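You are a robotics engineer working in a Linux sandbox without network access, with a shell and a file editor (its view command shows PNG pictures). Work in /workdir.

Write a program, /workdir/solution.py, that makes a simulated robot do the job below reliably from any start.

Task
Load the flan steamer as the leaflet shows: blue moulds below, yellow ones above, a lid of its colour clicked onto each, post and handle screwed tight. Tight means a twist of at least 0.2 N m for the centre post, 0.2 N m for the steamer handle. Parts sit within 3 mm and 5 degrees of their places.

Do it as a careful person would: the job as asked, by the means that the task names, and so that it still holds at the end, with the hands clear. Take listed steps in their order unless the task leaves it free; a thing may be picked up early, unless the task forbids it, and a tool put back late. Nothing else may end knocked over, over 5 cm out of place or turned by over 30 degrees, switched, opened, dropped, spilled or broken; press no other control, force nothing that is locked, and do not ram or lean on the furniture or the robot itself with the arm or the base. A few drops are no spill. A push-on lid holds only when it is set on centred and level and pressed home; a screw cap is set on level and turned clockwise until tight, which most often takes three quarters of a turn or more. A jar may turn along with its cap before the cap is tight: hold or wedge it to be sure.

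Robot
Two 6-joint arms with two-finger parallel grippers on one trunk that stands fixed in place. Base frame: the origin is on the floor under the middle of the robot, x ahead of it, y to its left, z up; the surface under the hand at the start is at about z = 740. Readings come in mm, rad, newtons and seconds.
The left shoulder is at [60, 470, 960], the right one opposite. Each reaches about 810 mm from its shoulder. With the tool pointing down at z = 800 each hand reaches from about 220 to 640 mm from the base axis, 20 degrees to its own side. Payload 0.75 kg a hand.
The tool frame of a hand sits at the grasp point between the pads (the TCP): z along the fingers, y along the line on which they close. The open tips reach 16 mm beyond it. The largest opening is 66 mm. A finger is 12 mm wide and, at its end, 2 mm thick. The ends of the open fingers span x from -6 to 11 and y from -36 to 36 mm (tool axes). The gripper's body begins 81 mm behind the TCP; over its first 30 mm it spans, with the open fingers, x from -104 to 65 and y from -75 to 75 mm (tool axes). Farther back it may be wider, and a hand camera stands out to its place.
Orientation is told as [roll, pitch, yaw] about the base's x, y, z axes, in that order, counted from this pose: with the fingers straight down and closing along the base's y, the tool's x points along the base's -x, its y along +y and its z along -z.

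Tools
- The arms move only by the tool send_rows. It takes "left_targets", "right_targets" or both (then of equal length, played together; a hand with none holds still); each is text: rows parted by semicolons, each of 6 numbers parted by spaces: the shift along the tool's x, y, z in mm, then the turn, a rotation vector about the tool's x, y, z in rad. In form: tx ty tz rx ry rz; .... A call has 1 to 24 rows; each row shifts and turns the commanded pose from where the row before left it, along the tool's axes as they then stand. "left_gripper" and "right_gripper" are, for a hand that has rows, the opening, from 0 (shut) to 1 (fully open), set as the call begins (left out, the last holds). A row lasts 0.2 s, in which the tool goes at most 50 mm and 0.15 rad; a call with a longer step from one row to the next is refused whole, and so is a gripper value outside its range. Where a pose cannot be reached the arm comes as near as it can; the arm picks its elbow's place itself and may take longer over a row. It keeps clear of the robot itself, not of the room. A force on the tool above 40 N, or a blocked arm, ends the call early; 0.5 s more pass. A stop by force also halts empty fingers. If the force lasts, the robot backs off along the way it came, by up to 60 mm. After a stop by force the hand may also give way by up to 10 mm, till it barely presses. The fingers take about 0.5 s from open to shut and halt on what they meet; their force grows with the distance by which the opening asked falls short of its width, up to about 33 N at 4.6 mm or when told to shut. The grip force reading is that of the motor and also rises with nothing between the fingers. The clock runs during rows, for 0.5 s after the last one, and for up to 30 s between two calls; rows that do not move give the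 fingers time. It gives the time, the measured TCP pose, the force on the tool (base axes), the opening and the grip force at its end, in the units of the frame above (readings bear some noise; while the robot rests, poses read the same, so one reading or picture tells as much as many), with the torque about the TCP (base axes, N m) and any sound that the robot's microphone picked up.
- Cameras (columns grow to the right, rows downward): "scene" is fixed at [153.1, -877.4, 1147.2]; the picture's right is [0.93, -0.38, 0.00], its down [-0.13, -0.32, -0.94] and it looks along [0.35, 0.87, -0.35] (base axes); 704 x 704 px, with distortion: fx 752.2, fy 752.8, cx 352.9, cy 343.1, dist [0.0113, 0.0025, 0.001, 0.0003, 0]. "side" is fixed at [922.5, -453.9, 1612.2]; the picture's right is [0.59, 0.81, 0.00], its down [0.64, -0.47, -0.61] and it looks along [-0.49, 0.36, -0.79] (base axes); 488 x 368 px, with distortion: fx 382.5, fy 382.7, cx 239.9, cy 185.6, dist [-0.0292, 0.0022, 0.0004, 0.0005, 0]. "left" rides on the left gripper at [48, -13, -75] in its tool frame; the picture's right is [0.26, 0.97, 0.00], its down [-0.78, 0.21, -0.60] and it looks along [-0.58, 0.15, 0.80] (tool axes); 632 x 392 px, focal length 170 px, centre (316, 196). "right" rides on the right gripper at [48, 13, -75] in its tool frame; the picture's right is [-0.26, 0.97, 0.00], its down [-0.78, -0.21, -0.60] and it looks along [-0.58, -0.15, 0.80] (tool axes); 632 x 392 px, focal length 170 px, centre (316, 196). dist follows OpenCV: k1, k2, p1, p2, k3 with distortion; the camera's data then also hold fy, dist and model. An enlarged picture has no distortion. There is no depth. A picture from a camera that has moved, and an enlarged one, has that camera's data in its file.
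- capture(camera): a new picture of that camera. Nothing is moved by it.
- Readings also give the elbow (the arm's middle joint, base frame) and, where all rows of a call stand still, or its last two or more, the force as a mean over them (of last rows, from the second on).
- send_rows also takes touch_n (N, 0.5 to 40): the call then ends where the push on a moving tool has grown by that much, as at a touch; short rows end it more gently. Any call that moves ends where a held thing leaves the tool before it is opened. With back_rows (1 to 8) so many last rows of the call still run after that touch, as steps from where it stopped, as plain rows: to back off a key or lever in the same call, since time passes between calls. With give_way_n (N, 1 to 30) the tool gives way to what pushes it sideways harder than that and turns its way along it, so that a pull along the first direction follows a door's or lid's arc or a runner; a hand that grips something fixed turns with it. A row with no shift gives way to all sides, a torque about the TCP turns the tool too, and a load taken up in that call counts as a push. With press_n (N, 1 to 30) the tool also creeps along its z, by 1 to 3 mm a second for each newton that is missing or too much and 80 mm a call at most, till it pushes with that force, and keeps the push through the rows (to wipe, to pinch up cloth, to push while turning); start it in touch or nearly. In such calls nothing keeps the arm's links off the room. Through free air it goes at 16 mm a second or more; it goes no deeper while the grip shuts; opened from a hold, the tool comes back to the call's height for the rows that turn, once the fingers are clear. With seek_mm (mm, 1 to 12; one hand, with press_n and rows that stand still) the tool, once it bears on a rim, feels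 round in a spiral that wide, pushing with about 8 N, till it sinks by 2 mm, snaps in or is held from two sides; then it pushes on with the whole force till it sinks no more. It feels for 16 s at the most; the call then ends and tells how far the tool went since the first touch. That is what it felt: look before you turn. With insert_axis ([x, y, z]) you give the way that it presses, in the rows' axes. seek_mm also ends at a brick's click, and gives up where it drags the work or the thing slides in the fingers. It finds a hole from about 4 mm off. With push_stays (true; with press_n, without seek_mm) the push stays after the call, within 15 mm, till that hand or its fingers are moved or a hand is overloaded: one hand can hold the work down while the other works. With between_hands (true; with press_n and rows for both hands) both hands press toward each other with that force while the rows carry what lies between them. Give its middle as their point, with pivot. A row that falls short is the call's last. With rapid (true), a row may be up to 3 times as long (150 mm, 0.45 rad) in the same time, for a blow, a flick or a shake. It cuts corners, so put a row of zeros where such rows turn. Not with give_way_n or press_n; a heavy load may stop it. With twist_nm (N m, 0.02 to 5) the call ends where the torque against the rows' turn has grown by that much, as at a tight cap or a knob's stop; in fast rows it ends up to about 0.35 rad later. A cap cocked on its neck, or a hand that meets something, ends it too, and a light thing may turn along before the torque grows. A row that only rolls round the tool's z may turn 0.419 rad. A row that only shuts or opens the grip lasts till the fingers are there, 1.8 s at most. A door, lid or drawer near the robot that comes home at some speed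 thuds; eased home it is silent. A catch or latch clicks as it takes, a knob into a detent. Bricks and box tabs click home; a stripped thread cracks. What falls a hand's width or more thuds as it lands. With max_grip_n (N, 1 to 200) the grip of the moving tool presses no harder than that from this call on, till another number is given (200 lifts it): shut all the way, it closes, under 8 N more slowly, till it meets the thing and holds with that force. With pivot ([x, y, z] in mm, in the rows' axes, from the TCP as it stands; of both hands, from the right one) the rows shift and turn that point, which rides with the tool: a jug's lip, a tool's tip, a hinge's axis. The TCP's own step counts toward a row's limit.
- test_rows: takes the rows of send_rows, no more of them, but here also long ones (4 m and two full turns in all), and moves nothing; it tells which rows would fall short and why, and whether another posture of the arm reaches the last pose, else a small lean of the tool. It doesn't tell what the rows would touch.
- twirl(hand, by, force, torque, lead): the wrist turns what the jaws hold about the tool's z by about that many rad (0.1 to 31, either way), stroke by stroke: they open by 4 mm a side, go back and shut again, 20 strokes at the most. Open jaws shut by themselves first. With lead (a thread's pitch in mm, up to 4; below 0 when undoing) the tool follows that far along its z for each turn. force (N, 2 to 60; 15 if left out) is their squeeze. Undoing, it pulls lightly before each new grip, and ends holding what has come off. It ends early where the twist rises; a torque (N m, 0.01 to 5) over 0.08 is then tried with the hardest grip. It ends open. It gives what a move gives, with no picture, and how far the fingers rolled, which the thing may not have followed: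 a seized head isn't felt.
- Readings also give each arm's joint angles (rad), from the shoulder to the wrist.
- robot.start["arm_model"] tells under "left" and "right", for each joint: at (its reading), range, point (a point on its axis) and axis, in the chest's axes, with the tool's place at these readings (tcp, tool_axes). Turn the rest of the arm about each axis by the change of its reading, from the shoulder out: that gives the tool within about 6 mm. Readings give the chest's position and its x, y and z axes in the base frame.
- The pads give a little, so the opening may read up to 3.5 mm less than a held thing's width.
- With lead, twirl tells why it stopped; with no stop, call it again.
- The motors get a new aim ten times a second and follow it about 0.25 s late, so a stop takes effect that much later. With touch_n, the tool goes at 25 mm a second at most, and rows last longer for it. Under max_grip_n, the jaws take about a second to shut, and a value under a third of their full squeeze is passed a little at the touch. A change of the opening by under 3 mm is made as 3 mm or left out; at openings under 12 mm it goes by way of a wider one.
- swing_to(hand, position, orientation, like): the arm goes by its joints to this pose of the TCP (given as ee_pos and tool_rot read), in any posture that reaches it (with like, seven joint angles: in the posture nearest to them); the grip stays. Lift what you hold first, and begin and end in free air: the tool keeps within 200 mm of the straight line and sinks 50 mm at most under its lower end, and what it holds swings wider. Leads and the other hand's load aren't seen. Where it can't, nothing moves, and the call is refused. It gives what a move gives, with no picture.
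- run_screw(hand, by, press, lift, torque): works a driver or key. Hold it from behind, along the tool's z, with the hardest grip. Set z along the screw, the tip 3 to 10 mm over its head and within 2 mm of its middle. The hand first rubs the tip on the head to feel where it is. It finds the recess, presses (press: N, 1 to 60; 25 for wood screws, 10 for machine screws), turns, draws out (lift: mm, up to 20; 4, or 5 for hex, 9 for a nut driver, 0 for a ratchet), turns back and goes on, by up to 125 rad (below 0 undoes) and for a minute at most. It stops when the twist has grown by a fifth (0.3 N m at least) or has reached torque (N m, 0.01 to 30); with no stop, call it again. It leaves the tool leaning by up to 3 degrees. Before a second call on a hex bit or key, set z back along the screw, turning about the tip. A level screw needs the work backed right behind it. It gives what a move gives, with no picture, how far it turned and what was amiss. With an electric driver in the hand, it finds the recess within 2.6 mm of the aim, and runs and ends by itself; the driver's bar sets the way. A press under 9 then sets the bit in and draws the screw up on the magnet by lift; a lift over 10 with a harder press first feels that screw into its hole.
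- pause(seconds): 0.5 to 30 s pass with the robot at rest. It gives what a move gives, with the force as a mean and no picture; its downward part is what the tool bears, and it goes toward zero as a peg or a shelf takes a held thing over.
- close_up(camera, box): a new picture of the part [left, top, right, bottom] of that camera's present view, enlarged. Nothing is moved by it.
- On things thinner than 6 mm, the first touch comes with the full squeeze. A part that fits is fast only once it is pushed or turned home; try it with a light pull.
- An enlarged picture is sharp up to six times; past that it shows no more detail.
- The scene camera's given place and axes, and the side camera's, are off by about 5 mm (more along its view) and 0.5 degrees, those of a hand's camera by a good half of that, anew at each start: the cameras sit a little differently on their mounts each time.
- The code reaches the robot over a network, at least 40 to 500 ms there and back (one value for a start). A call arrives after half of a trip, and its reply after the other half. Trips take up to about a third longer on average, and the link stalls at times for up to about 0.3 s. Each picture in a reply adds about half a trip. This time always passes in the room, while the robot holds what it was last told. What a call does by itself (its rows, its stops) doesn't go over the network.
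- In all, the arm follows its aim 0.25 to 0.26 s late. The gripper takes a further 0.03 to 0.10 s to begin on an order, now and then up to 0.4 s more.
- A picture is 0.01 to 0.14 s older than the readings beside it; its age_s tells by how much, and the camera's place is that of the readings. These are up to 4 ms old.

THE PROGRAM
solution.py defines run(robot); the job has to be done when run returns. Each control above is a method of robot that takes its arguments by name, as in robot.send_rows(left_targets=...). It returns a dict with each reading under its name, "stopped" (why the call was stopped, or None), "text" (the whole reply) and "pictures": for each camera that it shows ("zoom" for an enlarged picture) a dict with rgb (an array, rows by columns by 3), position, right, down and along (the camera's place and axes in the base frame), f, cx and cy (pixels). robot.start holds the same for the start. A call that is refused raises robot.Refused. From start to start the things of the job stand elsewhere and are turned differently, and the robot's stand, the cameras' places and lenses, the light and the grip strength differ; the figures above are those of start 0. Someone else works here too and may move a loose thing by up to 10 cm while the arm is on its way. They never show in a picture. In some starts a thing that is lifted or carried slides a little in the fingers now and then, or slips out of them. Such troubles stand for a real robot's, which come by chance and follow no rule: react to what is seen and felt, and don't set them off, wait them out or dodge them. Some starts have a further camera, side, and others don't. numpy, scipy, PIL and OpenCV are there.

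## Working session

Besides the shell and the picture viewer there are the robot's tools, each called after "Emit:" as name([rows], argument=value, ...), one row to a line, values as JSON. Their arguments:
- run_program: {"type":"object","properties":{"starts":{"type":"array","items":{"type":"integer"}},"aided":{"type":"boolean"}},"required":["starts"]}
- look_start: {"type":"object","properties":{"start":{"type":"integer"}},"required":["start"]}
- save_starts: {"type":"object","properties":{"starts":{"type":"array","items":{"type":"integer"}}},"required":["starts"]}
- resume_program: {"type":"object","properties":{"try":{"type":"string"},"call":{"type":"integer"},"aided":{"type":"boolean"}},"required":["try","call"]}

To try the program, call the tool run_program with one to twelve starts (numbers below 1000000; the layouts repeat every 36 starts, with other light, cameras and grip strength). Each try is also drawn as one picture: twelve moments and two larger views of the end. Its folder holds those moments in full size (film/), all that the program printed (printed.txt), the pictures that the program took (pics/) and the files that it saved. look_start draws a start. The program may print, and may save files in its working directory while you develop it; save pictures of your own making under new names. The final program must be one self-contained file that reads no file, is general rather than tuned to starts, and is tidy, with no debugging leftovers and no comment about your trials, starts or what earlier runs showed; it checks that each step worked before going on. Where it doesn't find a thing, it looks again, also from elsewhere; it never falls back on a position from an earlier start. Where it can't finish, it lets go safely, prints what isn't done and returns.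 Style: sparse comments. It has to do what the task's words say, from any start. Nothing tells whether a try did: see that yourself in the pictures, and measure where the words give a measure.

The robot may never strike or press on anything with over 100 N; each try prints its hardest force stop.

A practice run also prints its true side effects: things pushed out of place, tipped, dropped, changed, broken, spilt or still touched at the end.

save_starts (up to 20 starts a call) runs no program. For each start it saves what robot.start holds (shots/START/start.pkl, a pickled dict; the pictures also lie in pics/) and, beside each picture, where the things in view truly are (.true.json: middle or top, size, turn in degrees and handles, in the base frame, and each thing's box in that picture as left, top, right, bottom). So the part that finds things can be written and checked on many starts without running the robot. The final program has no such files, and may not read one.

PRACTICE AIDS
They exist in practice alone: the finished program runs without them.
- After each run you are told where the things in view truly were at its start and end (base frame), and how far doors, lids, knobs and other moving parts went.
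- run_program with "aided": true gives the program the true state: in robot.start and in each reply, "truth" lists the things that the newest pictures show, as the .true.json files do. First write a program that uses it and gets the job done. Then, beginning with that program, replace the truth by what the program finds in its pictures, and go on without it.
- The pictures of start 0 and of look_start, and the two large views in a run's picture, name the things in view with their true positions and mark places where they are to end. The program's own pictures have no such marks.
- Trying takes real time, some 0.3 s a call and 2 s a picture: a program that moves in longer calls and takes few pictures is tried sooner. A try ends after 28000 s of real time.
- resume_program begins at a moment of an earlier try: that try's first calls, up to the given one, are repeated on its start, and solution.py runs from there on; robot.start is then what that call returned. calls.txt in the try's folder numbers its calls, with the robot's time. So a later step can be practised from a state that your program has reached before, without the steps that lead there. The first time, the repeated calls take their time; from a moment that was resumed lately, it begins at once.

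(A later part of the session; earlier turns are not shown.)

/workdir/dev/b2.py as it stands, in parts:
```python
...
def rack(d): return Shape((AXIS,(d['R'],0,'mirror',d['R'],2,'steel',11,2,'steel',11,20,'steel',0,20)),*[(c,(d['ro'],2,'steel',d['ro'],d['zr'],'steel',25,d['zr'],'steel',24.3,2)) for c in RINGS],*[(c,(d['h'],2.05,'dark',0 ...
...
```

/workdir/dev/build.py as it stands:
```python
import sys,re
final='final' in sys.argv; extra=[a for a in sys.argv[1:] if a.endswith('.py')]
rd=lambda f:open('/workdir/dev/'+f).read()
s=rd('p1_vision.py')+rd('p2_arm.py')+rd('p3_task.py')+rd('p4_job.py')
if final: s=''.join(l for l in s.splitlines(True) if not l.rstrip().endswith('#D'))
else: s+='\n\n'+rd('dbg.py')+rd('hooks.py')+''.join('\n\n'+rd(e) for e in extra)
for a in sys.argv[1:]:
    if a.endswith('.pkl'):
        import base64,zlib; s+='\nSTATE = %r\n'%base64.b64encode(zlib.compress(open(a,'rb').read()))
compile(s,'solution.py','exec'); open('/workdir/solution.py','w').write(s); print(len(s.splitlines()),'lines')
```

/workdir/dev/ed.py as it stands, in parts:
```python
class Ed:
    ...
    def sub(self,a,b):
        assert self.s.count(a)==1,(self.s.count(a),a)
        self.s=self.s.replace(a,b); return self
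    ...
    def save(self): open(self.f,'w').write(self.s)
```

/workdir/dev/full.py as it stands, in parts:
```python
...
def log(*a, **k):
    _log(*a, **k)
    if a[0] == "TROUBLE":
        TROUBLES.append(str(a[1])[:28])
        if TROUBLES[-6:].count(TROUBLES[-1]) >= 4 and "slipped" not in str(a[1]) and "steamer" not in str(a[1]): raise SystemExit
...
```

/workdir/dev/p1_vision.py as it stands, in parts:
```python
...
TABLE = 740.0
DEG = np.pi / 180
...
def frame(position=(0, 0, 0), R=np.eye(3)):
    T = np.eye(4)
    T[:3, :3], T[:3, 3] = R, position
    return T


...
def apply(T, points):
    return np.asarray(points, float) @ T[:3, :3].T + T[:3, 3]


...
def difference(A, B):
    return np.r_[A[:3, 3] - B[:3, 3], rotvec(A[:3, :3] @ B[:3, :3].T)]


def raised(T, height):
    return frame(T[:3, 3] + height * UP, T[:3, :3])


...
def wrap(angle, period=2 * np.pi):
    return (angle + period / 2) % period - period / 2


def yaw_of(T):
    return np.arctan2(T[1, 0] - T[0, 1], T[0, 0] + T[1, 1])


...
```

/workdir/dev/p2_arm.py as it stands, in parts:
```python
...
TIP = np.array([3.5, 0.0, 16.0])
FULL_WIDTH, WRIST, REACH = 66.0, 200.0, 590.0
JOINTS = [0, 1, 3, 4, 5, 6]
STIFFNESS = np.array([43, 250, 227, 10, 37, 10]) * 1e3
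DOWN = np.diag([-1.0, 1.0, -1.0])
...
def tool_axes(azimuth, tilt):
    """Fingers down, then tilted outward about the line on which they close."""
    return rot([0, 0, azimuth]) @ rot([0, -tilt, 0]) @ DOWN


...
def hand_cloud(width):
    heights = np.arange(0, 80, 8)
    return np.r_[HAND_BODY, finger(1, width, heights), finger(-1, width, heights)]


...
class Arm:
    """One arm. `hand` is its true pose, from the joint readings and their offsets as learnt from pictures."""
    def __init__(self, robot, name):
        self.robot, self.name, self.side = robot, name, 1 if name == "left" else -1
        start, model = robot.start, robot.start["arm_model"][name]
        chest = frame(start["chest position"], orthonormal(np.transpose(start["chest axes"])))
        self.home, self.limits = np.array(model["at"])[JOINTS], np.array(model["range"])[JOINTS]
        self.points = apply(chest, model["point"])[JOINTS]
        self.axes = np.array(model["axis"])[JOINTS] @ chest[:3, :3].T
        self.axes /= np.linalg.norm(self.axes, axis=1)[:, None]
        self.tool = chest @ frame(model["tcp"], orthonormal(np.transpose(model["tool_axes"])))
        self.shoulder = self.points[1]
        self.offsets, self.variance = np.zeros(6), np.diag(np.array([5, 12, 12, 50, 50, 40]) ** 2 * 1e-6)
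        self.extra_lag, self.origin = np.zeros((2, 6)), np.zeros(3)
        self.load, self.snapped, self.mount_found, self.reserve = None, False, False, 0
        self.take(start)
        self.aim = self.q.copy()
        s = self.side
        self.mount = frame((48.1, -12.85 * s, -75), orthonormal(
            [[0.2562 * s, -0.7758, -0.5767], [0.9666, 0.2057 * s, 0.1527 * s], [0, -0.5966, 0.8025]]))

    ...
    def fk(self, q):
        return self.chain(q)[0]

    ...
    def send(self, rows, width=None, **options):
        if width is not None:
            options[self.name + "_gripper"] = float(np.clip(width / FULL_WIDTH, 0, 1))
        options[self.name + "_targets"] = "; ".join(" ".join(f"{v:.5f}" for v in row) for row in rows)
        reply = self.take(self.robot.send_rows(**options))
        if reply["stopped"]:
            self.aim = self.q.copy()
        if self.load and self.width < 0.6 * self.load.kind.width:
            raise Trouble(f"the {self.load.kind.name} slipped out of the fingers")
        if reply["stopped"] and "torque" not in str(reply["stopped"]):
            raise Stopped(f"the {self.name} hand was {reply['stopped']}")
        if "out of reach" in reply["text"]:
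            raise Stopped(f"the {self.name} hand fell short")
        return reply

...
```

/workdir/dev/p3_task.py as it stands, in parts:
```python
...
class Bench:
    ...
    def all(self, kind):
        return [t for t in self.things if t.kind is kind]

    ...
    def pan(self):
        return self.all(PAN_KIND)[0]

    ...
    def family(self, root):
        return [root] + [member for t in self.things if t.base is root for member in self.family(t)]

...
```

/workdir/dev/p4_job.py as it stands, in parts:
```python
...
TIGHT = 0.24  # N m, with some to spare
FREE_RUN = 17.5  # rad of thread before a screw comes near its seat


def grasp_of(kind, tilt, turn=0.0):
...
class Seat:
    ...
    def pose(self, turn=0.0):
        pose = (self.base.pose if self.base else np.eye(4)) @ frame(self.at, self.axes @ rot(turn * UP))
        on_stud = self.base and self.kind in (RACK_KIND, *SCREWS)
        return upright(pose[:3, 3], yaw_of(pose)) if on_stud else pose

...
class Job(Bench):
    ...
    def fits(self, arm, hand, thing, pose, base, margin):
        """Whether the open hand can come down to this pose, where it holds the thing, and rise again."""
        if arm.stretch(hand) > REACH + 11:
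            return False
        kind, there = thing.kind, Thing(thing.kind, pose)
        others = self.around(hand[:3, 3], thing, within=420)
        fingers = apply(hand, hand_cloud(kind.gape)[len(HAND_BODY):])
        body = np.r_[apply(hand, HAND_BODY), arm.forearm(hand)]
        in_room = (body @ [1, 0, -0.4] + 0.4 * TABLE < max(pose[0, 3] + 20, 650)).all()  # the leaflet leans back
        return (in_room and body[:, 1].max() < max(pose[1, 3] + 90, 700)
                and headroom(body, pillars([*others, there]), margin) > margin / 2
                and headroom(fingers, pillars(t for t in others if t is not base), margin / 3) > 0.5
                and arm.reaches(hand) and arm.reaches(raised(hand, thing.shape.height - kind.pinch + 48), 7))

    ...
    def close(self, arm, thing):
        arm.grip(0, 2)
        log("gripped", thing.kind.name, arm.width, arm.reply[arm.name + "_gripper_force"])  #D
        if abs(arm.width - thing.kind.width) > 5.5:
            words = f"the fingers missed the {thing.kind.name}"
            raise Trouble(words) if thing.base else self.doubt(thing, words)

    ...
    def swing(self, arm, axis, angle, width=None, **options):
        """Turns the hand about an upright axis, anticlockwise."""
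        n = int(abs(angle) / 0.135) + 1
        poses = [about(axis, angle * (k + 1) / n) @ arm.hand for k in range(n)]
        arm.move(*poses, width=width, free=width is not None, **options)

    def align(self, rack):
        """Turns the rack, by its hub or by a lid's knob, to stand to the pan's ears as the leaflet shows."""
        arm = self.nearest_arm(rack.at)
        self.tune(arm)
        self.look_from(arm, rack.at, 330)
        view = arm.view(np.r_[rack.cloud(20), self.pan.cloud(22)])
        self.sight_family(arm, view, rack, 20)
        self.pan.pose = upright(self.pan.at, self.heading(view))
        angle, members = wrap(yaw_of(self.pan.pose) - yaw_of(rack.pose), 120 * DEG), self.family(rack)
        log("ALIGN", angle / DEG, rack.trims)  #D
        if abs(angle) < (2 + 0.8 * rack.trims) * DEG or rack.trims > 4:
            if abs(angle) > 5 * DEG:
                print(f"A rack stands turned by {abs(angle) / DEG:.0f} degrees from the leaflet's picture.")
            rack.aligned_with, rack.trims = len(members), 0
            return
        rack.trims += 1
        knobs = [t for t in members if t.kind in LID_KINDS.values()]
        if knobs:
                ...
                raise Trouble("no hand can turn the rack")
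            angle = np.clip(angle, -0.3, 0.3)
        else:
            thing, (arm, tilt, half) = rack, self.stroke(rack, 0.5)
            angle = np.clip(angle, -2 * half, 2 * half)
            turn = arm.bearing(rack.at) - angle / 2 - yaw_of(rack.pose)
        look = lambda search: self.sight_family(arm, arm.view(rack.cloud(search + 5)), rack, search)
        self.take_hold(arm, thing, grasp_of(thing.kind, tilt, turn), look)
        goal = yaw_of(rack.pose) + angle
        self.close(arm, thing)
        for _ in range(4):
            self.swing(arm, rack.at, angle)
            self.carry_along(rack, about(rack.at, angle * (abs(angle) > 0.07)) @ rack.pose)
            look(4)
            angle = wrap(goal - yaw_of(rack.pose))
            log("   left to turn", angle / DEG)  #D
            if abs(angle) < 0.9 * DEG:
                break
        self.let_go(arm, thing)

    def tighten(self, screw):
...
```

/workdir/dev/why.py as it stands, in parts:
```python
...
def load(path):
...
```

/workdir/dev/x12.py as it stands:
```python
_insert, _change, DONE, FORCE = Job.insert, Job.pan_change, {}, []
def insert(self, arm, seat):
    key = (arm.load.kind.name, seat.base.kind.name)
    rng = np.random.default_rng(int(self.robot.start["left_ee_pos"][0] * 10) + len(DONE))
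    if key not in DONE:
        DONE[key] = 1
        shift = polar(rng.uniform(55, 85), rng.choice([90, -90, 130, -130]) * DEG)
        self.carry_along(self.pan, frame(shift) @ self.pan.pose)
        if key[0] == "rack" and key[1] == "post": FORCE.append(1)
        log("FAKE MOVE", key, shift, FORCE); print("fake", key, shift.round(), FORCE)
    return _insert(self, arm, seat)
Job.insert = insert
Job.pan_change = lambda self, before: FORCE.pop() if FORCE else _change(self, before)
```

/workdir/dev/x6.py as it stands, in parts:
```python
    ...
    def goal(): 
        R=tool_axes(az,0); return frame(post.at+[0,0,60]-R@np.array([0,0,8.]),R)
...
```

View /workdir/start0/pics/000_side.png

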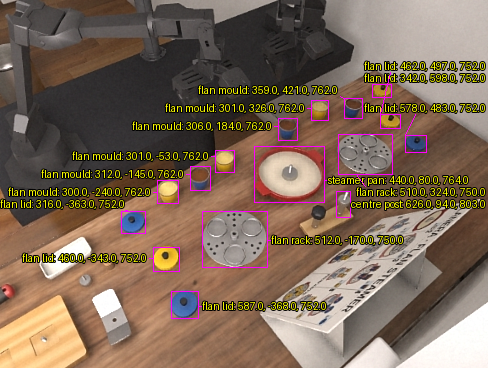

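```bash
cd /workdir/dev; cat full.py; cat > x13.py <<'E'
def run(robot):
    arms = [Arm(robot, n) for n in ("left", "right")]
    out = []
    def test(arm, goal):
        start = arm.fk(arm.q)
        mid = frame([380, goal[1, 3], 1000], goal[:3, :3]); mid2 = raised(goal, 130)
        rows = []
        for A, B in ((start, mid), (mid, mid2), (mid2, goal)):
            rows.append((difference(B, A).reshape(2, 3) @ A[:3, :3]).ravel())
        r = robot.test_rows(**{arm.name + "_targets": "; ".join(" ".join(f"{v:.5f}" for v in row) for row in rows)})
        return r["text"]
    for arm, y, az in ((arms[0], 0, 0), (arms[0], 0, -50), (arms[0], 150, 0), (arms[1], -170, 0), (arms[1], -100, 40), (arms[0], 300, -20)):
        for tilt in (0, 15, 30, 50):
            for z in (762, 800, 850):
                lo, hi, why = 130, 330, ""
                for _ in range(5):
                    x = (lo + hi) / 2
                    text = test(arm, frame([x, y, z], tool_axes(az * DEG, tilt * DEG)))
                    if "short" in text and "row " in text and "no row" not in text.lower(): lo, why = x, text
                    else: hi = x
                out.append((arm.name, y, az, tilt, z, hi, why))
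                log(arm.name, y, az, tilt, z, hi, why[:200].replace("\n", " / "))
    log(text)
    pickle.dump(out, open("probe.pkl", "wb"))
E
python build.py x13.py
```

```text
def compare(job, reply):
    T = reply.get('truth', [])
    for t in job.things:
        c = apply(t.pose, [0, 0, t.shape.height / 2]); u = min(T, key=lambda u: apart(u['centre'], c)) if T else None
        log('THING', t.kind.name, t.at, 'yaw %.1f' % (yaw_of(t.pose) / DEG), *((u['name'], c - u['centre']) if u and apart(u['centre'], c) < 45 else ()))
_log, TROUBLES = log, []
def log(*a, **k):
    _log(*a, **k)
    if a[0] == "TROUBLE":
        TROUBLES.append(str(a[1])[:28])
        if TROUBLES[-6:].count(TROUBLES[-1]) >= 4 and "slipped" not in str(a[1]) and "steamer" not in str(a[1]): raise SystemExit
_mark = mark
def mark(job, name):
    if name == "finding the parts": compare(job, job.robot.start)
    log("TRUTH", *["%s(%.1f %.1f %.1f y%.1f t%.1f)" % (t["name"].split()[-1], t["centre"][0], t["centre"][1], t["foot_top_z"][0], t["yaw"], t["tilt"]) for t in job.robot.seen if apart(t["centre"], job.pan.at) < 100])
    _mark(job, name)
    if "STOP" in globals() and STOP(job): raise SystemExit
def run(robot):
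    job = restore(robot) if "STATE" in globals() else Job(Counted(robot))
    try:
        undone = job.work()
    except SystemExit:
        return print("stopped")
    job.withdraw()
    r = snap(job.robot, "end", job.pan.at + [0, 0, 100], 260)
    print(f"Not done: {undone}" if undone else "The steamer is loaded.", "t", job.left.reply["time"], "calls", job.robot.calls)
2000 lines
```

Emit:
run_program(starts=[0])

```text
start 0: the program ran to its end; ended at 32 s after 360 calls; force stops 0; side effects: none; picture: runs/043_start0/film.png
truly, at the start (base frame, mm): steamer pan middle [440.0, 80.0, 764.0], turned -90.0 degrees; flan rack middle [510.0, 324.0, 750.0], turned -89.0 degrees; flan mould middle [306.0, 184.0, 762.0], turned -89.0 degrees; flan mould middle [312.0, -145.0, 762.0], turned -89.0 degrees; flan mould middle [359.0, 421.0, 762.0], turned -58.0 degrees; flan rack middle [512.0, -170.0, 750.0], turned -5.0 degrees; flan mould middle [301.0, -53.0, 762.0], turned -88.0 degrees; flan mould middle [301.0, 326.0, 762.0], turned -92.0 degrees; flan mould middle [300.0, -240.0, 762.0], turned -73.0 degrees; flan lid middle [316.0, -363.0, 752.0], turned 139.0 degrees; flan lid middle [578.0, 483.0, 752.0], turned -174.0 degrees; flan lid middle [587.0, -368.0, 752.0], turned -104.0 degrees; centre post middle [626.0, 94.0, 803.0], turned -98.0 degrees; flan lid middle [342.0, 598.0, 752.0], turned -42.0 degrees; flan lid middle [460.0, -343.0, 752.0], turned -107.0 degrees; flan lid middle [462.0, 497.0, 752.0], turned -25.0 degrees
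truly, at the end (base frame, mm): steamer pan middle [440.0, 80.0, 764.0], turned -90.0 degrees; flan rack middle [510.0, 324.0, 750.0], turned -89.0 degrees; flan mould middle [306.0, 184.0, 762.0], turned -89.0 degrees; flan mould middle [312.0, -145.0, 762.0], turned -89.0 degrees; flan mould middle [359.0, 421.0, 762.0], turned -58.0 degrees; flan rack middle [512.0, -170.0, 750.0], turned -5.0 degrees; flan mould middle [301.0, -53.0, 762.0], turned -88.0 degrees; flan mould middle [301.0, 326.0, 762.0], turned -92.0 degrees; flan mould middle [300.0, -240.0, 762.0], turned -73.0 degrees; flan lid middle [316.0, -363.0, 752.0], turned 139.0 degrees; flan lid middle [578.0, 483.0, 752.0], turned -174.0 degrees; flan lid middle [587.0, -368.0, 752.0], turned -104.0 degrees; centre post middle [626.0, 94.0, 803.0], turned -98.0 degrees; flan lid middle [342.0, 598.0, 752.0], turned -42.0 degrees; flan lid middle [460.0, -343.0, 752.0], turned -107.0 degrees; flan lid middle [462.0, 497.0, 752.0], turned -25.0 degrees
```

```bash
cd /workdir/dev; cut -c1-230 ../runs/043_start0/log.txt
```

```text
left 0 0 0 762 330 left hand would fall short: row 1, 2, 3 (row 1: the arm is stretched; short by 16.0 mm and 0.0 rad; another posture of the arm reaches the last pose)
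left 0 0 0 800 330 left hand would fall short: row 1, 2, 3 (row 1: the arm is stretched; short by 16.0 mm and 0.0 rad; another posture of the arm reaches the last pose)
left 0 0 0 850 330 left hand would fall short: row 1, 2, 3 (row 1: the arm is stretched; short by 16.0 mm and 0.0 rad; another posture of the arm reaches the last pose)
left 0 0 15 762 330 left hand would fall short: row 2, 3 (row 2: the arm would meet the other arm; short by 123.0 mm and 0.0 rad; another posture of the arm reaches the last pose)
left 0 0 15 800 330 left hand would fall short: row 2, 3 (row 2: the arm would meet the other arm; short by 90.0 mm and 0.0 rad; another posture of the arm reaches the last pose)
left 0 0 15 850 330 left hand would fall short: row 2, 3 (row 2: the arm would meet the other arm; short by 60.0 mm and 0.0 rad; another posture of the arm reaches the last pose)
left 0 0 30 762 273.75 left hand would fall short: row 3 (row 3: the arm would meet the robot's body; short by 28.0 mm and 0.0 rad; no clear posture reaches the last pose from here; it does with the tool turned by [-0.157, 
left 0 0 30 800 223.75 left hand would fall short: row 3 (row 3: the arm would meet the robot's body; short by 4.0 mm and 0.0 rad; no clear posture reaches the last pose from here; it does with the tool turned by [-0.157, 0
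left 0 0 30 850 136.25 
left 0 0 50 762 311.25 left hand would fall short: row 3 (row 3: the arm would meet the robot's body; short by 7.0 mm and 0.0 rad; another posture of the arm reaches the last pose)
left 0 0 50 800 280.0 left hand would fall short: row 3 (row 3: the arm would meet the robot's body; short by 25.0 mm and 0.0 rad; no clear posture reaches the last pose from here; it does with the tool turned by [0.0, 0.2
left 0 0 50 850 136.25 
left 0 -50 0 762 330 left hand would fall short: row 1, 2, 3 (row 1: the arm is stretched; short by 17.0 mm and 0.087 rad; another posture of the arm reaches the last pose)
left 0 -50 0 800 330 left hand would fall short: row 1, 2, 3 (row 1: the arm is stretched; short by 17.0 mm and 0.087 rad; another posture of the arm reaches the last pose)
left 0 -50 0 850 330 left hand would fall short: row 1, 2, 3 (row 1: the arm is stretched; short by 17.0 mm and 0.087 rad; another posture of the arm reaches the last pose)
left 0 -50 15 762 248.75 left hand would fall short: row 3 (row 3: the arm would meet the robot's body; short by 25.0 mm and 0.0 rad; no clear posture reaches the last pose from here; it does with the tool turned by [-0.157, 
left 0 -50 15 800 230.0 left hand would fall short: row 3 (row 3: the arm would meet the robot's body; short by 11.0 mm and 0.0 rad; no clear posture reaches the last pose from here; it does with the tool turned by [-0.157, 
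left 0 -50 15 850 136.25 
left 0 -50 30 762 267.5 left hand would fall short: row 3 (row 3: the arm would meet the robot's body; short by 8.0 mm and 0.0 rad; no clear posture reaches the last pose from here; it does with the tool turned by [-0.14, 0.
left 0 -50 30 800 242.5 left hand would fall short: row 3 (row 3: the arm would meet the robot's body; short by 7.0 mm and 0.0 rad; no clear posture reaches the last pose from here; it does with the tool turned by [-0.14, 0.
left 0 -50 30 850 136.25 
left 0 -50 50 762 286.25 left hand would fall short: row 3 (row 3: the arm would meet the robot's body; short by 19.0 mm and 0.0 rad; no clear posture reaches the last pose from here; it does with the tool turned by [-0.105, 
left 0 -50 50 800 261.25 left hand would fall short: row 3 (row 3: the arm would meet the robot's body; short by 19.0 mm and 0.0 rad; no clear posture reaches the last pose from here; it does with the tool turned by [-0.105, 
left 0 -50 50 850 136.25 
left 150 0 0 762 205.0 left hand would fall short: row 3 (row 3: the arm would meet the robot's body; short by 25.0 mm and 0.0 rad; no clear posture reaches the last pose from here; it does with the tool turned by [-0.192, 
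left 150 0 0 800 192.5 left hand would fall short: row 3 (row 3: the arm would meet the robot's body; short by 26.0 mm and 0.0 rad; no clear posture reaches the last pose from here)
left 150 0 0 850 136.25 
left 150 0 15 762 261.25 left hand would fall short: row 3 (row 3: the arm would meet the robot's body; short by 7.0 mm and 0.0 rad; no clear posture reaches the last pose from here; it does with the tool turned by [-0.175, 0
left 150 0 15 800 205.0 left hand would fall short: row 3 (row 3: the arm would meet the robot's body; short by 7.0 mm and 0.0 rad; no clear posture reaches the last pose from here; it does with the tool turned by [0.0, 0.26
left 150 0 15 850 136.25 
left 150 0 30 762 273.75 left hand would fall short: row 3 (row 3: the arm would meet the robot's body; short by 31.0 mm and 0.0 rad; no clear posture reaches the last pose from here; it does with the tool turned by [-0.157, 
left 150 0 30 800 223.75 left hand would fall short: row 3 (row 3: the arm would meet the robot's body; short by 7.0 mm and 0.0 rad; no clear posture reaches the last pose from here; it does with the tool turned by [-0.157, 0
left 150 0 30 850 136.25 
left 150 0 50 762 317.5 left hand would fall short: row 3 (row 3: the arm would meet the robot's body; short by 4.0 mm and 0.0 rad; another posture of the arm reaches the last pose)
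left 150 0 50 800 280.0 left hand would fall short: row 3 (row 3: the arm would meet the robot's body; short by 28.0 mm and 0.0 rad; no clear posture reaches the last pose from here; it does with the tool turned by [0.0, 0.2
left 150 0 50 850 136.25 
right -170 0 0 762 205.0 right hand would fall short: row 3 (row 3: the arm would meet the robot's body; short by 27.0 mm and 0.0 rad; no clear posture reaches the last pose from here; it does with the tool turned by [-0.192,
right -170 0 0 800 192.5 right hand would fall short: row 3 (row 3: the arm would meet the robot's body; short by 29.0 mm and 0.0 rad; no clear posture reaches the last pose from here)
right -170 0 0 850 136.25 
right -170 0 15 762 261.25 right hand would fall short: row 3 (row 3: the arm would meet the robot's body; short by 8.0 mm and 0.0 rad; no clear posture reaches the last pose from here; it does with the tool turned by [-0.175, 
right -170 0 15 800 205.0 right hand would fall short: row 3 (row 3: the arm would meet the robot's body; short by 8.0 mm and 0.0 rad; no clear posture reaches the last pose from here; it does with the tool turned by [0.0, 0.2
right -170 0 15 850 136.25 
right -170 0 30 762 273.75 right hand would fall short: row 3 (row 3: the arm would meet the robot's body; short by 31.0 mm and 0.0 rad; no clear posture reaches the last pose from here; it does with the tool turned by [-0.157,
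right -170 0 30 800 223.75 right hand would fall short: row 3 (row 3: the arm would meet the robot's body; short by 7.0 mm and 0.0 rad; no clear posture reaches the last pose from here; it does with the tool turned by [-0.157, 
right -170 0 30 850 136.25 
right -170 0 50 762 317.5 right hand would fall short: row 3 (row 3: the arm would meet the robot's body; short by 4.0 mm and 0.0 rad; another posture of the arm reaches the last pose)
right -170 0 50 800 280.0 right hand would fall short: row 3 (row 3: the arm would meet the robot's body; short by 28.0 mm and 0.0 rad; no clear posture reaches the last pose from here; it does with the tool turned by [0.0, 0.
right -170 0 50 850 136.25 
right -100 40 0 762 236.25 right hand would fall short: row 3 (row 3: the arm would meet the robot's body; short by 24.0 mm and 0.0 rad; no clear posture reaches the last pose from here; it does with the tool turned by [-0.175,
right -100 40 0 800 223.75 right hand would fall short: row 3 (row 3: the arm would meet the robot's body; short by 11.0 mm and 0.0 rad; no clear posture reaches the last pose from here; it does with the tool turned by [-0.175,
right -100 40 0 850 136.25 
right -100 40 15 762 248.75 right hand would fall short: row 3 (row 3: the arm would meet the robot's body; short by 23.0 mm and 0.0 rad; no clear posture reaches the last pose from here; it does with the tool turned by [-0.175,
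right -100 40 15 800 230.0 right hand would fall short: row 3 (row 3: the arm would meet the robot's body; short by 11.0 mm and 0.0 rad; no clear posture reaches the last pose from here; it does with the tool turned by [-0.175,
right -100 40 15 850 136.25 
right -100 40 30 762 267.5 right hand would fall short: row 3 (row 3: the arm would meet the robot's body; short by 8.0 mm and 0.0 rad; no clear posture reaches the last pose from here; it does with the tool turned by [-0.175, 
right -100 40 30 800 248.75 right hand would fall short: row 3 (row 3: the arm would meet the robot's body; short by 5.0 mm and 0.0 rad; no clear posture reaches the last pose from here; it does with the tool turned by [-0.175, 
right -100 40 30 850 136.25 
right -100 40 50 762 292.5 right hand would fall short: row 3 (row 3: the arm would meet the robot's body; short by 15.0 mm and 0.0 rad; no clear posture reaches the last pose from here; it does with the tool turned by [-0.209,
right -100 40 50 800 273.75 right hand would fall short: row 3 (row 3: the arm would meet the robot's body; short by 17.0 mm and 0.0 rad; no clear posture reaches the last pose from here; it does with the tool turned by [-0.175,
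right -100 40 50 850 136.25 
left 300 -20 0 762 223.75 left hand would fall short: row 3 (row 3: the arm would meet the robot's body; short by 26.0 mm and 0.0 rad; no clear posture reaches the last pose from here; it does with the tool turned by [-0.105, 
left 300 -20 0 800 211.25 left hand would fall short: row 3 (row 3: the arm would meet the robot's body; short by 12.0 mm and 0.0 rad; no clear posture reaches the last pose from here; it does with the tool turned by [-0.244, 
left 300 -20 0 850 136.25 
left 300 -20 15 762 261.25 left hand would fall short: row 3 (row 3: the arm would meet the robot's body; short by 8.0 mm and 0.0 rad; no clear posture reaches the last pose from here; it does with the tool turned by [-0.244, 0
left 300 -20 15 800 223.75 left hand would fall short: row 3 (row 3: the arm would meet the robot's body; short by 4.0 mm and 0.0 rad; no clear posture reaches the last pose from here; it does with the tool turned by [-0.244, 0
left 300 -20 15 850 136.25 
left 300 -20 30 762 273.75 left hand would fall short: row 3 (row 3: the arm would meet the robot's body; short by 32.0 mm and 0.0 rad; no clear posture reaches the last pose from here; it does with the tool turned by [-0.209, 
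left 300 -20 30 800 242.5 left hand would fall short: row 3 (row 3: the arm would meet the robot's body; short by 7.0 mm and 0.0 rad; no clear posture reaches the last pose from here; it does with the tool turned by [-0.087, 0
left 300 -20 30 850 136.25 
left 300 -20 50 762 330 left hand would fall short: row 3 (row 3: joint 6 at its end (1 is at the shoulder); short by 44.0 mm and 0.017 rad; another posture of the arm reaches the last pose)
left 300 -20 50 800 330 left hand would fall short: row 3 (row 3: joint 6 at its end (1 is at the shoulder); short by 8.0 mm and 0.0 rad; another posture of the arm reaches the last pose)
left 300 -20 50 850 173.75 left hand would fall short: row 3 (row 3: the arm would meet the robot's body; short by 7.0 mm and 0.0 rad; no clear posture reaches the last pose from here; it does with the tool turned by [-0.052, 0
every row is in reach
```

```bash
cd /workdir/dev; cat > body2.py <<'E'
import pickle,glob,sys,numpy as np
src=''.join(open(f).read() for f in ('p1_vision.py','p2_arm.py','p3_task.py','p4_job.py'))
exec(''.join(l for l in src.splitlines(True) if not l.rstrip().endswith('#D')))
np.set_printoptions(linewidth=200,suppress=True,precision=0)
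D=[d for d in pickle.load(open('../runs/043_start0/probe.pkl','rb')) if d[5]<329]
def xmin(d,X0,Z0):
    b=apply(frame([0,d[1],d[4]],tool_axes(d[2]*DEG,d[3]*DEG)),hand_cloud(50)); low=b[b[:,2]<Z0]
    return max(X0-low[:,0].min(),136) if len(low) else 136
res=[]
for X0 in range(130,200,5):
    for Z0 in range(780,880,5):
        e=np.array([xmin(d,X0,Z0)-d[5] for d in D]); res.append((np.abs(np.where(e<0,3*e,e)).mean(),X0,Z0,e.min(),e.max()))
res.sort(); print(*res[:8],sep='\n')
_,X0,Z0,*_=res[0]
for d in D: print(d[:6],round(xmin(d,X0,Z0)-d[5]))
E
python body2.py | head -70
```

```text
(np.float64(11.78021974807987), 185, 820, np.float64(-37.75), np.float64(18.763498593327938))
(np.float64(12.068665127070714), 190, 820, np.float64(-37.75), np.float64(23.763498593327938))
(np.float64(12.643396305888919), 190, 815, np.float64(-37.75), np.float64(23.763498593327938))
(np.float64(12.76404373007778), 180, 830, np.float64(-37.75), np.float64(43.54165124598853))
(np.float64(12.98962615247788), 195, 815, np.float64(-37.75), np.float64(28.763498593327938))
(np.float64(13.037251310599657), 175, 830, np.float64(-37.75), np.float64(38.54165124598853))
(np.float64(13.202641970448967), 180, 825, np.float64(-37.75), np.float64(43.54165124598853))
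(np.float64(13.390422689911064), 195, 820, np.float64(-37.75), np.float64(28.763498593327938))
('left', 0, 0, 30, 762, 273.75) 14
('left', 0, 0, 30, 800, 223.75) -7
('left', 0, 0, 30, 850, 136.25) 0
('left', 0, 0, 50, 762, 311.25) -14
('left', 0, 0, 50, 800, 280.0) 17
('left', 0, 0, 50, 850, 136.25) 0
('left', 0, -50, 15, 762, 248.75) 9
('left', 0, -50, 15, 800, 230.0) 3
('left', 0, -50, 15, 850, 136.25) 0
('left', 0, -50, 30, 762, 267.5) 17
('left', 0, -50, 30, 800, 242.5) -1
('left', 0, -50, 30, 850, 136.25) 0
('left', 0, -50, 50, 762, 286.25) 19
('left', 0, -50, 50, 800, 261.25) 15
('left', 0, -50, 50, 850, 136.25) 0
('left', 150, 0, 0, 762, 205.0) 3
('left', 150, 0, 0, 800, 192.5) 8
('left', 150, 0, 0, 850, 136.25) 0
('left', 150, 0, 15, 762, 261.25) 6
('left', 150, 0, 15, 800, 205.0) 2
('left', 150, 0, 15, 850, 136.25) 0
('left', 150, 0, 30, 762, 273.75) 14
('left', 150, 0, 30, 800, 223.75) -7
('left', 150, 0, 30, 850, 136.25) 0
('left', 150, 0, 50, 762, 317.5) -20
('left', 150, 0, 50, 800, 280.0) 17
('left', 150, 0, 50, 850, 136.25) 0
('right', -170, 0, 0, 762, 205.0) 3
('right', -170, 0, 0, 800, 192.5) 8
('right', -170, 0, 0, 850, 136.25) 0
('right', -170, 0, 15, 762, 261.25) 6
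('right', -170, 0, 15, 800, 205.0) 2
('right', -170, 0, 15, 850, 136.25) 0
('right', -170, 0, 30, 762, 273.75) 14
('right', -170, 0, 30, 800, 223.75) -7
('right', -170, 0, 30, 850, 136.25) 0
('right', -170, 0, 50, 762, 317.5) -20
('right', -170, 0, 50, 800, 280.0) 17
('right', -170, 0, 50, 850, 136.25) 0
('right', -100, 40, 0, 762, 236.25) 3
('right', -100, 40, 0, 800, 223.75) -1
('right', -100, 40, 0, 850, 136.25) 0
('right', -100, 40, 15, 762, 248.75) 16
('right', -100, 40, 15, 800, 230.0) 0
('right', -100, 40, 15, 850, 136.25) 0
('right', -100, 40, 30, 762, 267.5) 15
('right', -100, 40, 30, 800, 248.75) -9
('right', -100, 40, 30, 850, 136.25) 0
('right', -100, 40, 50, 762, 292.5) 15
('right', -100, 40, 50, 800, 273.75) 13
('right', -100, 40, 50, 850, 136.25) 0
('left', 300, -20, 0, 762, 223.75) 2
('left', 300, -20, 0, 800, 211.25) 2
('left', 300, -20, 0, 850, 136.25) 0
('left', 300, -20, 15, 762, 261.25) 10
('left', 300, -20, 15, 800, 223.75) -3
('left', 300, -20, 15, 850, 136.25) 0
('left', 300, -20, 30, 762, 273.75) 16
('left', 300, -20, 30, 800, 242.5) -12
('left', 300, -20, 30, 850, 136.25) 0
('left', 300, -20, 50, 850, 173.75) -38
```

```bash
cd /workdir/dev; python dry.py $(seq 0 11) > o1.txt 2>&1 &
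cd /workdir/dev; python dry.py $(seq 12 23) > o2.txt 2>&1 &
cd /workdir/dev; python dry.py $(seq 24 35) > o3.txt 2>&1; wait; cat o1.txt o2.txt o3.txt > dry_before.txt; wc dry_before.txt; head -5 dry_before.txt | cut -c1-400; nproc; cat ed.py
```

```text
  36  908 9847 dry_before.txt
0 21s R:r25/1>0 [l0,2.8] M:r10/1>0 M:l25/-2>0 M:l15/0>2 L:l15/-1>0 L:l15/1>0 L:l10/0>2 P:l30/-1>0 [l0,2.8] H:l40/0>T(396,-116) R:l15/-1>0 [l0,2.8] M:l15/0>0 M:l10/0>0 M:l10/0>2 L:r20/0>0 L:r15/2>T(300,-164) L:r5/2>T(300,-45) L:l30/0>0 L:l15/0>2 H:l30/0>0 [l0,2.8]
1 21s R:l30/-1>17 [l0,2.8] M:r35/-2>T(528,-21) M:l30/1>-1 M:l20/-2>0 M:l15/0>-1 L:l20/0>0 L:l15/0>-1 L:l10/12>-1 P:l15/2>2 [l0,2.8] R:l15/1>2 [l0,2.8] M:l10/-1>0 M:l10/0>-1 M:l5/0>-1 L:r15/-1>T(480,-57) L:r15/0>T(372,-104) L:r10/-2>T(300,-9) L:l25/1>0 L:l20/1>-1 L:l15/-1>-1 H:l25/1>2 [l0,2.8]
2 21s R:r25/0>0 [l0,2.8] M:r15/1>0 M:r15/1>T(300,-9) M:l15/0>0 M:l15/-1>2 L:l15/1>0 L:l15/2>0 L:l5/2>2 P:l20/0>0 [l0,2.8] H:l35/0>T(384,-104) R:l15/-1>0 [l0,2.8] M:l10/2>0 M:l10/0>0 M:l10/-1>2 L:r40/0>0 L:r15/0>T(300,-164) L:r5/-1>T(300,-45) L:l30/0>0 L:l15/0>2 H:l25/-9>0 [l0,2.8]
3 20s R:r40/18>2 [l0,2.8] M:r25/-28>-2 M:l30/0>-1 M:l15/0>0 L:l15/-1>0 L:l15/1>-1 L:l10/1>2 P:l25/0>1 [l0,2.8] H:l35/0>T(456,-69) R:l15/2>1 [l0,2.8] M:l10/2>0 M:l10/-2>-1 M:l5/0>2 L:r30/0>-2 L:r15/0>T(360,-128) L:r15/0>T(312,-21) L:l25/-1>0 L:l15/-2>-1 H:l25/-1>1 [l0,2.8]
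4 28s R:l30/2>17 [l0,2.8] M:l30/0>-1 M:l15/-1>0 M:l15/0>-1 L:l40/-1>T(528,2) L:l25/0>0 L:l15/0>-1 L:l15/0>-1 P:l15/0>2 [l0,2.8] H:l25/-2>T(540,2) R:l15/0>2 [l0,2.8] M:l10/0>0 M:l5/0>-1 M:l5/-1>-1 L:r40/0>0 L:r15/2>T(420,-93) L:r10/-1>T(300,-128) L:l25/2>0 L:l20/-1>-1 H:l25/0>2 [l0,2.8]
2
class Ed:
    def __init__(self,f): self.f=f; self.s=open(f).read()
    def sub(self,a,b):
        assert self.s.count(a)==1,(self.s.count(a),a)
        self.s=self.s.replace(a,b); return self
    def cut(self,a,b,new):
        assert self.s.count(a)==1,(self.s.count(a),a)
        i=self.s.index(a); j=self.s.index(b,i+1); self.s=self.s[:i]+new+self.s[j:]; return self
    def save(self): open(self.f,'w').write(self.s)
```

```bash
cd /workdir/dev; cat > e6.py <<'E'
from ed import Ed
Ed('p2_arm.py').sub("""FULL_WIDTH, WRIST, REACH = 66.0, 200.0, 590.0
""","""FULL_WIDTH, WRIST, REACH = 66.0, 200.0, 590.0
PLINTH = np.array([185.0, TABLE + 80])  # x and z of the front edge of the robot's own stand
""").sub("""self.load, self.snapped, self.mount_found, self.reserve = None, False, False, 0
""","""self.load, self.snapped, self.mount_found, self.reserve, self.berth = None, False, False, 0, 0
""").sub("""        if "out of reach" in reply["text"]:
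""","""        if "out of reach" in reply["text"]:
            self.berth += 12 * ("body" in reply["text"])
""").save()
Ed('p4_job.py').sub("""        return (in_room and body[:, 1].max() < max(pose[1, 3] + 90, 700)
""","""        return (in_room and body[:, 1].max() < max(pose[1, 3] + 90, 700)
                and (body[:, ::2] > PLINTH + arm.berth).any(1).all()
""").sub("""        angle, members = wrap(yaw_of(self.pan.pose) - yaw_of(rack.pose), 120 * DEG), self.family(rack)
""","""        angle, members = wrap(yaw_of(self.pan.pose) + DRAG - yaw_of(rack.pose), 120 * DEG), self.family(rack)
""").sub("""FREE_RUN = 17.5  # rad of thread before a screw comes near its seat
""","""FREE_RUN = 17.5  # rad of thread before a screw comes near its seat
DRAG = 0.8 * DEG  # how far a rack turns along as the screw on it gets tight
""").sub("""        goal = yaw_of(rack.pose) + angle
        self.close(arm, thing)
        for _ in range(4):
            self.swing(arm, rack.at, angle)
""","""        goal, slack = yaw_of(rack.pose) + angle, 0.0
        self.close(arm, thing)
        for _ in range(5):
            self.swing(arm, rack.at, angle + slack)
""").sub("""            angle = wrap(goal - yaw_of(rack.pose))
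""","""            angle, before = wrap(goal - yaw_of(rack.pose)), angle
""").sub("""            if abs(angle) < 0.9 * DEG:
                break
""","""            if abs(angle) < 0.9 * DEG:
                break
            slack = (slack + np.sign(angle) * 1.8 * DEG * (angle / before > 0.7)) * (angle / before > 0)
""").save()
E
python e6.py; python dry.py $(seq 0 17) > o1.txt 2>&1 &
cd /workdir/dev; sleep 1; python dry.py $(seq 18 35) > o2.txt 2>&1; wait; cat o1.txt o2.txt > dry_after.txt; diff <(cut -d' ' -f1,3- dry_before.txt) <(cut -d' ' -f1,3- dry_after.txt); grep -c FAIL dry_after.txt
```

```text
0
```

```bash
cd /workdir/dev; python build.py full.py x12.py
```

```text
2022 lines
```

Emit:
run_program(starts=[64,26])

```text
start 64: the program ran to its end; ended at 1657 s after 1076 calls; force stops 0; side effects: none; picture: runs/044_start64/film.png
truly, at the start (base frame, mm): steamer pan middle [440.0, 130.0, 764.0], turned -90.0 degrees; flan rack middle [594.0, 365.0, 750.0], turned 1.0 degrees; flan mould middle [350.0, 291.0, 762.0], turned -112.0 degrees; flan mould middle [349.0, -105.0, 762.0], turned -78.0 degrees; flan mould middle [497.0, 533.0, 762.0], turned -68.0 degrees; flan rack middle [569.0, -89.0, 750.0], turned 0.0 degrees; flan mould middle [307.0, -15.0, 762.0], turned -95.0 degrees; flan mould middle [461.0, 297.0, 762.0], turned 83.0 degrees; flan mould middle [305.0, -271.0, 762.0], turned 108.0 degrees; flan lid middle [603.0, -365.0, 752.0], turned -124.0 degrees; flan lid middle [498.0, 658.0, 752.0], turned 13.0 degrees; flan lid middle [716.0, -153.0, 752.0], turned -9.0 degrees; centre post middle [616.0, 127.0, 803.0], turned -106.0 degrees; flan lid middle [409.0, 431.0, 752.0], turned 89.0 degrees;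 flan lid middle [454.0, -236.0, 752.0], turned -114.0 degrees; flan lid middle [657.0, 575.0, 752.0], turned -13.0 degrees
truly, at the end (base frame, mm): steamer pan middle [439.0, 131.0, 764.0], turned -90.0 degrees; flan rack middle [439.0, 130.0, 856.0], turned -97.0 degrees; flan mould middle [413.0, 176.0, 783.0], turned -125.0 degrees; flan mould middle [491.0, 132.0, 783.0], turned -61.0 degrees; flan mould middle [415.0, 86.0, 783.0], turned -127.0 degrees; flan rack middle [440.0, 132.0, 768.0], turned 32.0 degrees; flan mould middle [406.0, 95.0, 877.0], turned -41.0 degrees; flan mould middle [489.0, 125.0, 871.0], turned 58.0 degrees; flan mould middle [419.0, 177.0, 871.0], turned 164.0 degrees; flan lid middle [415.0, 86.0, 813.0], turned -79.0 degrees; flan lid middle [413.0, 176.0, 813.0], turned -81.0 degrees; flan lid middle [491.0, 132.0, 813.0], turned 129.0 degrees; centre post middle [439.0, 131.0, 827.0], turned -141.0 degrees; flan lid middle [489.0, 125.0, 900.0], turned 46.0 degrees; flan lid middle [395.0, 120.0, 888.0], turned -64.0 degrees; flan lid middle [419.0, 177.0, 900.0], turned -71.0 degrees
fake ('rack', 'pan') [-43. -52.   0.] []
While setting a rack in its place: the rack doesn't go into its place.
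fake ('blue mould', 'rack') [-35.  42.   0.] []
While setting a blue mould in its place: the steamer is not where it was.
fake ('blue lid', 'blue mould') [-38.  45.   0.] []
While setting a blue lid in its place: the blue lid can't be set down with this grasp.
While setting a blue lid in its place: the steamer is not where it was.
While setting a blue lid in its place: the blue lid can't be set down with this grasp.
While setting a blue lid in its place: the blue lid doesn't go into its place.
While setting a blue lid in its place: the blue lid doesn't go into its place.
While setting a blue lid in its place: the blue lid doesn't go into its place.
fake ('post', 'rack') [-42. -51.   0.] []
While setting a post in its place: the steamer is not where it was.
fake ('rack', 'post') [-49.  59.   0.] [1]
While setting a rack in its place: the steamer has been moved.
fake ('yellow mould', 'rack') [-36. -43.   0.] []
While setting a yellow mould in its place: the steamer is not where it was.
fake ('yellow lid', 'yellow mould') [-43. -52.   0.] []
While setting a yellow lid in its place: the steamer is not where it was.
fake ('handle', 'rack') [-48.  57.   0.] []
While setting a handle in its place: the steamer is not where it was.
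The steamer is loaded. t 1656.1 calls 1076

start 26: the program ran to its end; ended at 1532 s after 1097 calls; force stops 0; side effects: none; picture: runs/044_start26/film.png
truly, at the start (base frame, mm): steamer pan middle [440.0, 80.0, 764.0], turned -90.0 degrees; flan rack middle [528.0, 333.0, 750.0], turned -68.0 degrees; flan mould middle [337.0, 242.0, 762.0], turned -101.0 degrees; flan mould middle [302.0, -144.0, 762.0], turned -87.0 degrees; flan mould middle [317.0, 400.0, 762.0], turned -112.0 degrees; flan rack middle [479.0, -184.0, 750.0], turned -9.0 degrees; flan mould middle [298.0, 4.0, 762.0], turned -75.0 degrees; flan mould middle [338.0, 320.0, 762.0], turned -90.0 degrees; flan mould middle [338.0, -229.0, 762.0], turned -178.0 degrees; flan lid middle [448.0, -354.0, 752.0], turned -23.0 degrees; flan lid middle [487.0, 548.0, 752.0], turned -160.0 degrees; flan lid middle [647.0, -250.0, 752.0], turned -126.0 degrees; centre post middle [607.0, 103.0, 803.0], turned -66.0 degrees; flan lid middle [371.0, 497.0, 752.0], turned 177.0 degrees; flan lid middle [539.0, -329.0, 752.0], turned -3.0 degrees; flan lid middle [677.0, 515.0, 752.0], turned 38.0 degrees
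truly, at the end (base frame, mm): steamer pan middle [440.0, 80.0, 764.0], turned -90.0 degrees; flan rack middle [528.0, 333.0, 750.0], turned -68.0 degrees; flan mould middle [493.0, 76.0, 783.0], turned -109.0 degrees; flan mould middle [371.0, 86.0, 786.0], turned 157.0 degrees; flan mould middle [418.0, 129.0, 783.0], turned -145.0 degrees; flan rack middle [441.0, 81.0, 768.0], turned 26.0 degrees; flan mould middle [298.0, 4.0, 762.0], turned -75.0 degrees; flan mould middle [338.0, 320.0, 762.0], turned -90.0 degrees; flan mould middle [338.0, -229.0, 762.0], turned -178.0 degrees; flan lid middle [302.0, -111.0, 752.0], turned 76.0 degrees; flan lid middle [487.0, 548.0, 752.0], turned -160.0 degrees; flan lid middle [384.0, -127.0, 752.0], turned -98.0 degrees; centre post middle [607.0, 103.0, 803.0], turned -66.0 degrees; flan lid middle [371.0, 497.0, 752.0], turned 177.0 degrees; flan lid middle [539.0, -329.0, 752.0], turned -3.0 degrees; flan lid middle [677.0, 515.0, 752.0], turned 38.0 degrees
fake ('rack', 'pan') [  0. -61.   0.] []
While setting a rack in its place: the rack doesn't go into its place.
fake ('blue mould', 'rack') [-39.  46.   0.] []
While setting a blue mould in its place: the steamer is not where it was.
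fake ('blue lid', 'blue mould') [ 0. 59.  0.] []
While setting a blue lid in its place: the blue lid can't be set down with this grasp.
While setting a blue lid in its place: the steamer is not where it was.
While setting a blue lid in its place: the steamer is not where it was.
While setting a blue lid in its place: the steamer is not where it was.
While setting a blue lid in its place: the steamer is not where it was.
While setting a blue lid in its place: the steamer is not where it was.
While setting a blue lid in its place: the steamer is not where it was.
While setting a blue lid in its place: the steamer is not where it was.
While setting a blue lid in its place: the steamer is not where it was.
While setting a blue lid in its place: the steamer is not where it was.
While setting a blue lid in its place: the steamer is not where it was.
While setting a blue lid in its place: the steamer is not where it was.
While setting a blue lid in its place: the steamer is not where it was.
While setting a blue lid in its place: the steamer is not where it was.
While setting a blue lid in its place: the steamer is not where it was.
While setting a blue lid in its place: the steamer is not where it was.
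While setting a blue lid in its place: the steamer is not where it was.
While setting a blue lid in its place: the steamer is not where it was.
While setting a blue lid in its place: the steamer is not where it was.
While setting a blue lid in its place: the steamer is not where it was.
While setting a blue lid in its place: the steamer is not where it was.
While setting a blue lid in its place: the steamer is not where it was.
While setting a blue lid in its place: the steamer is not where it was.
While setting a blue lid in its place: the steamer is not where it was.
While setting a blue lid in its place: the steamer is not where it was.
While setting a blue lid in its place: the steamer is not where it was.
While setting a blue lid in its place: the steamer is not where it was.
While setting a blue lid in its place: the steamer is not where it was.
Not done: setting a blue lid in its place t 1484.9 calls 1097
```

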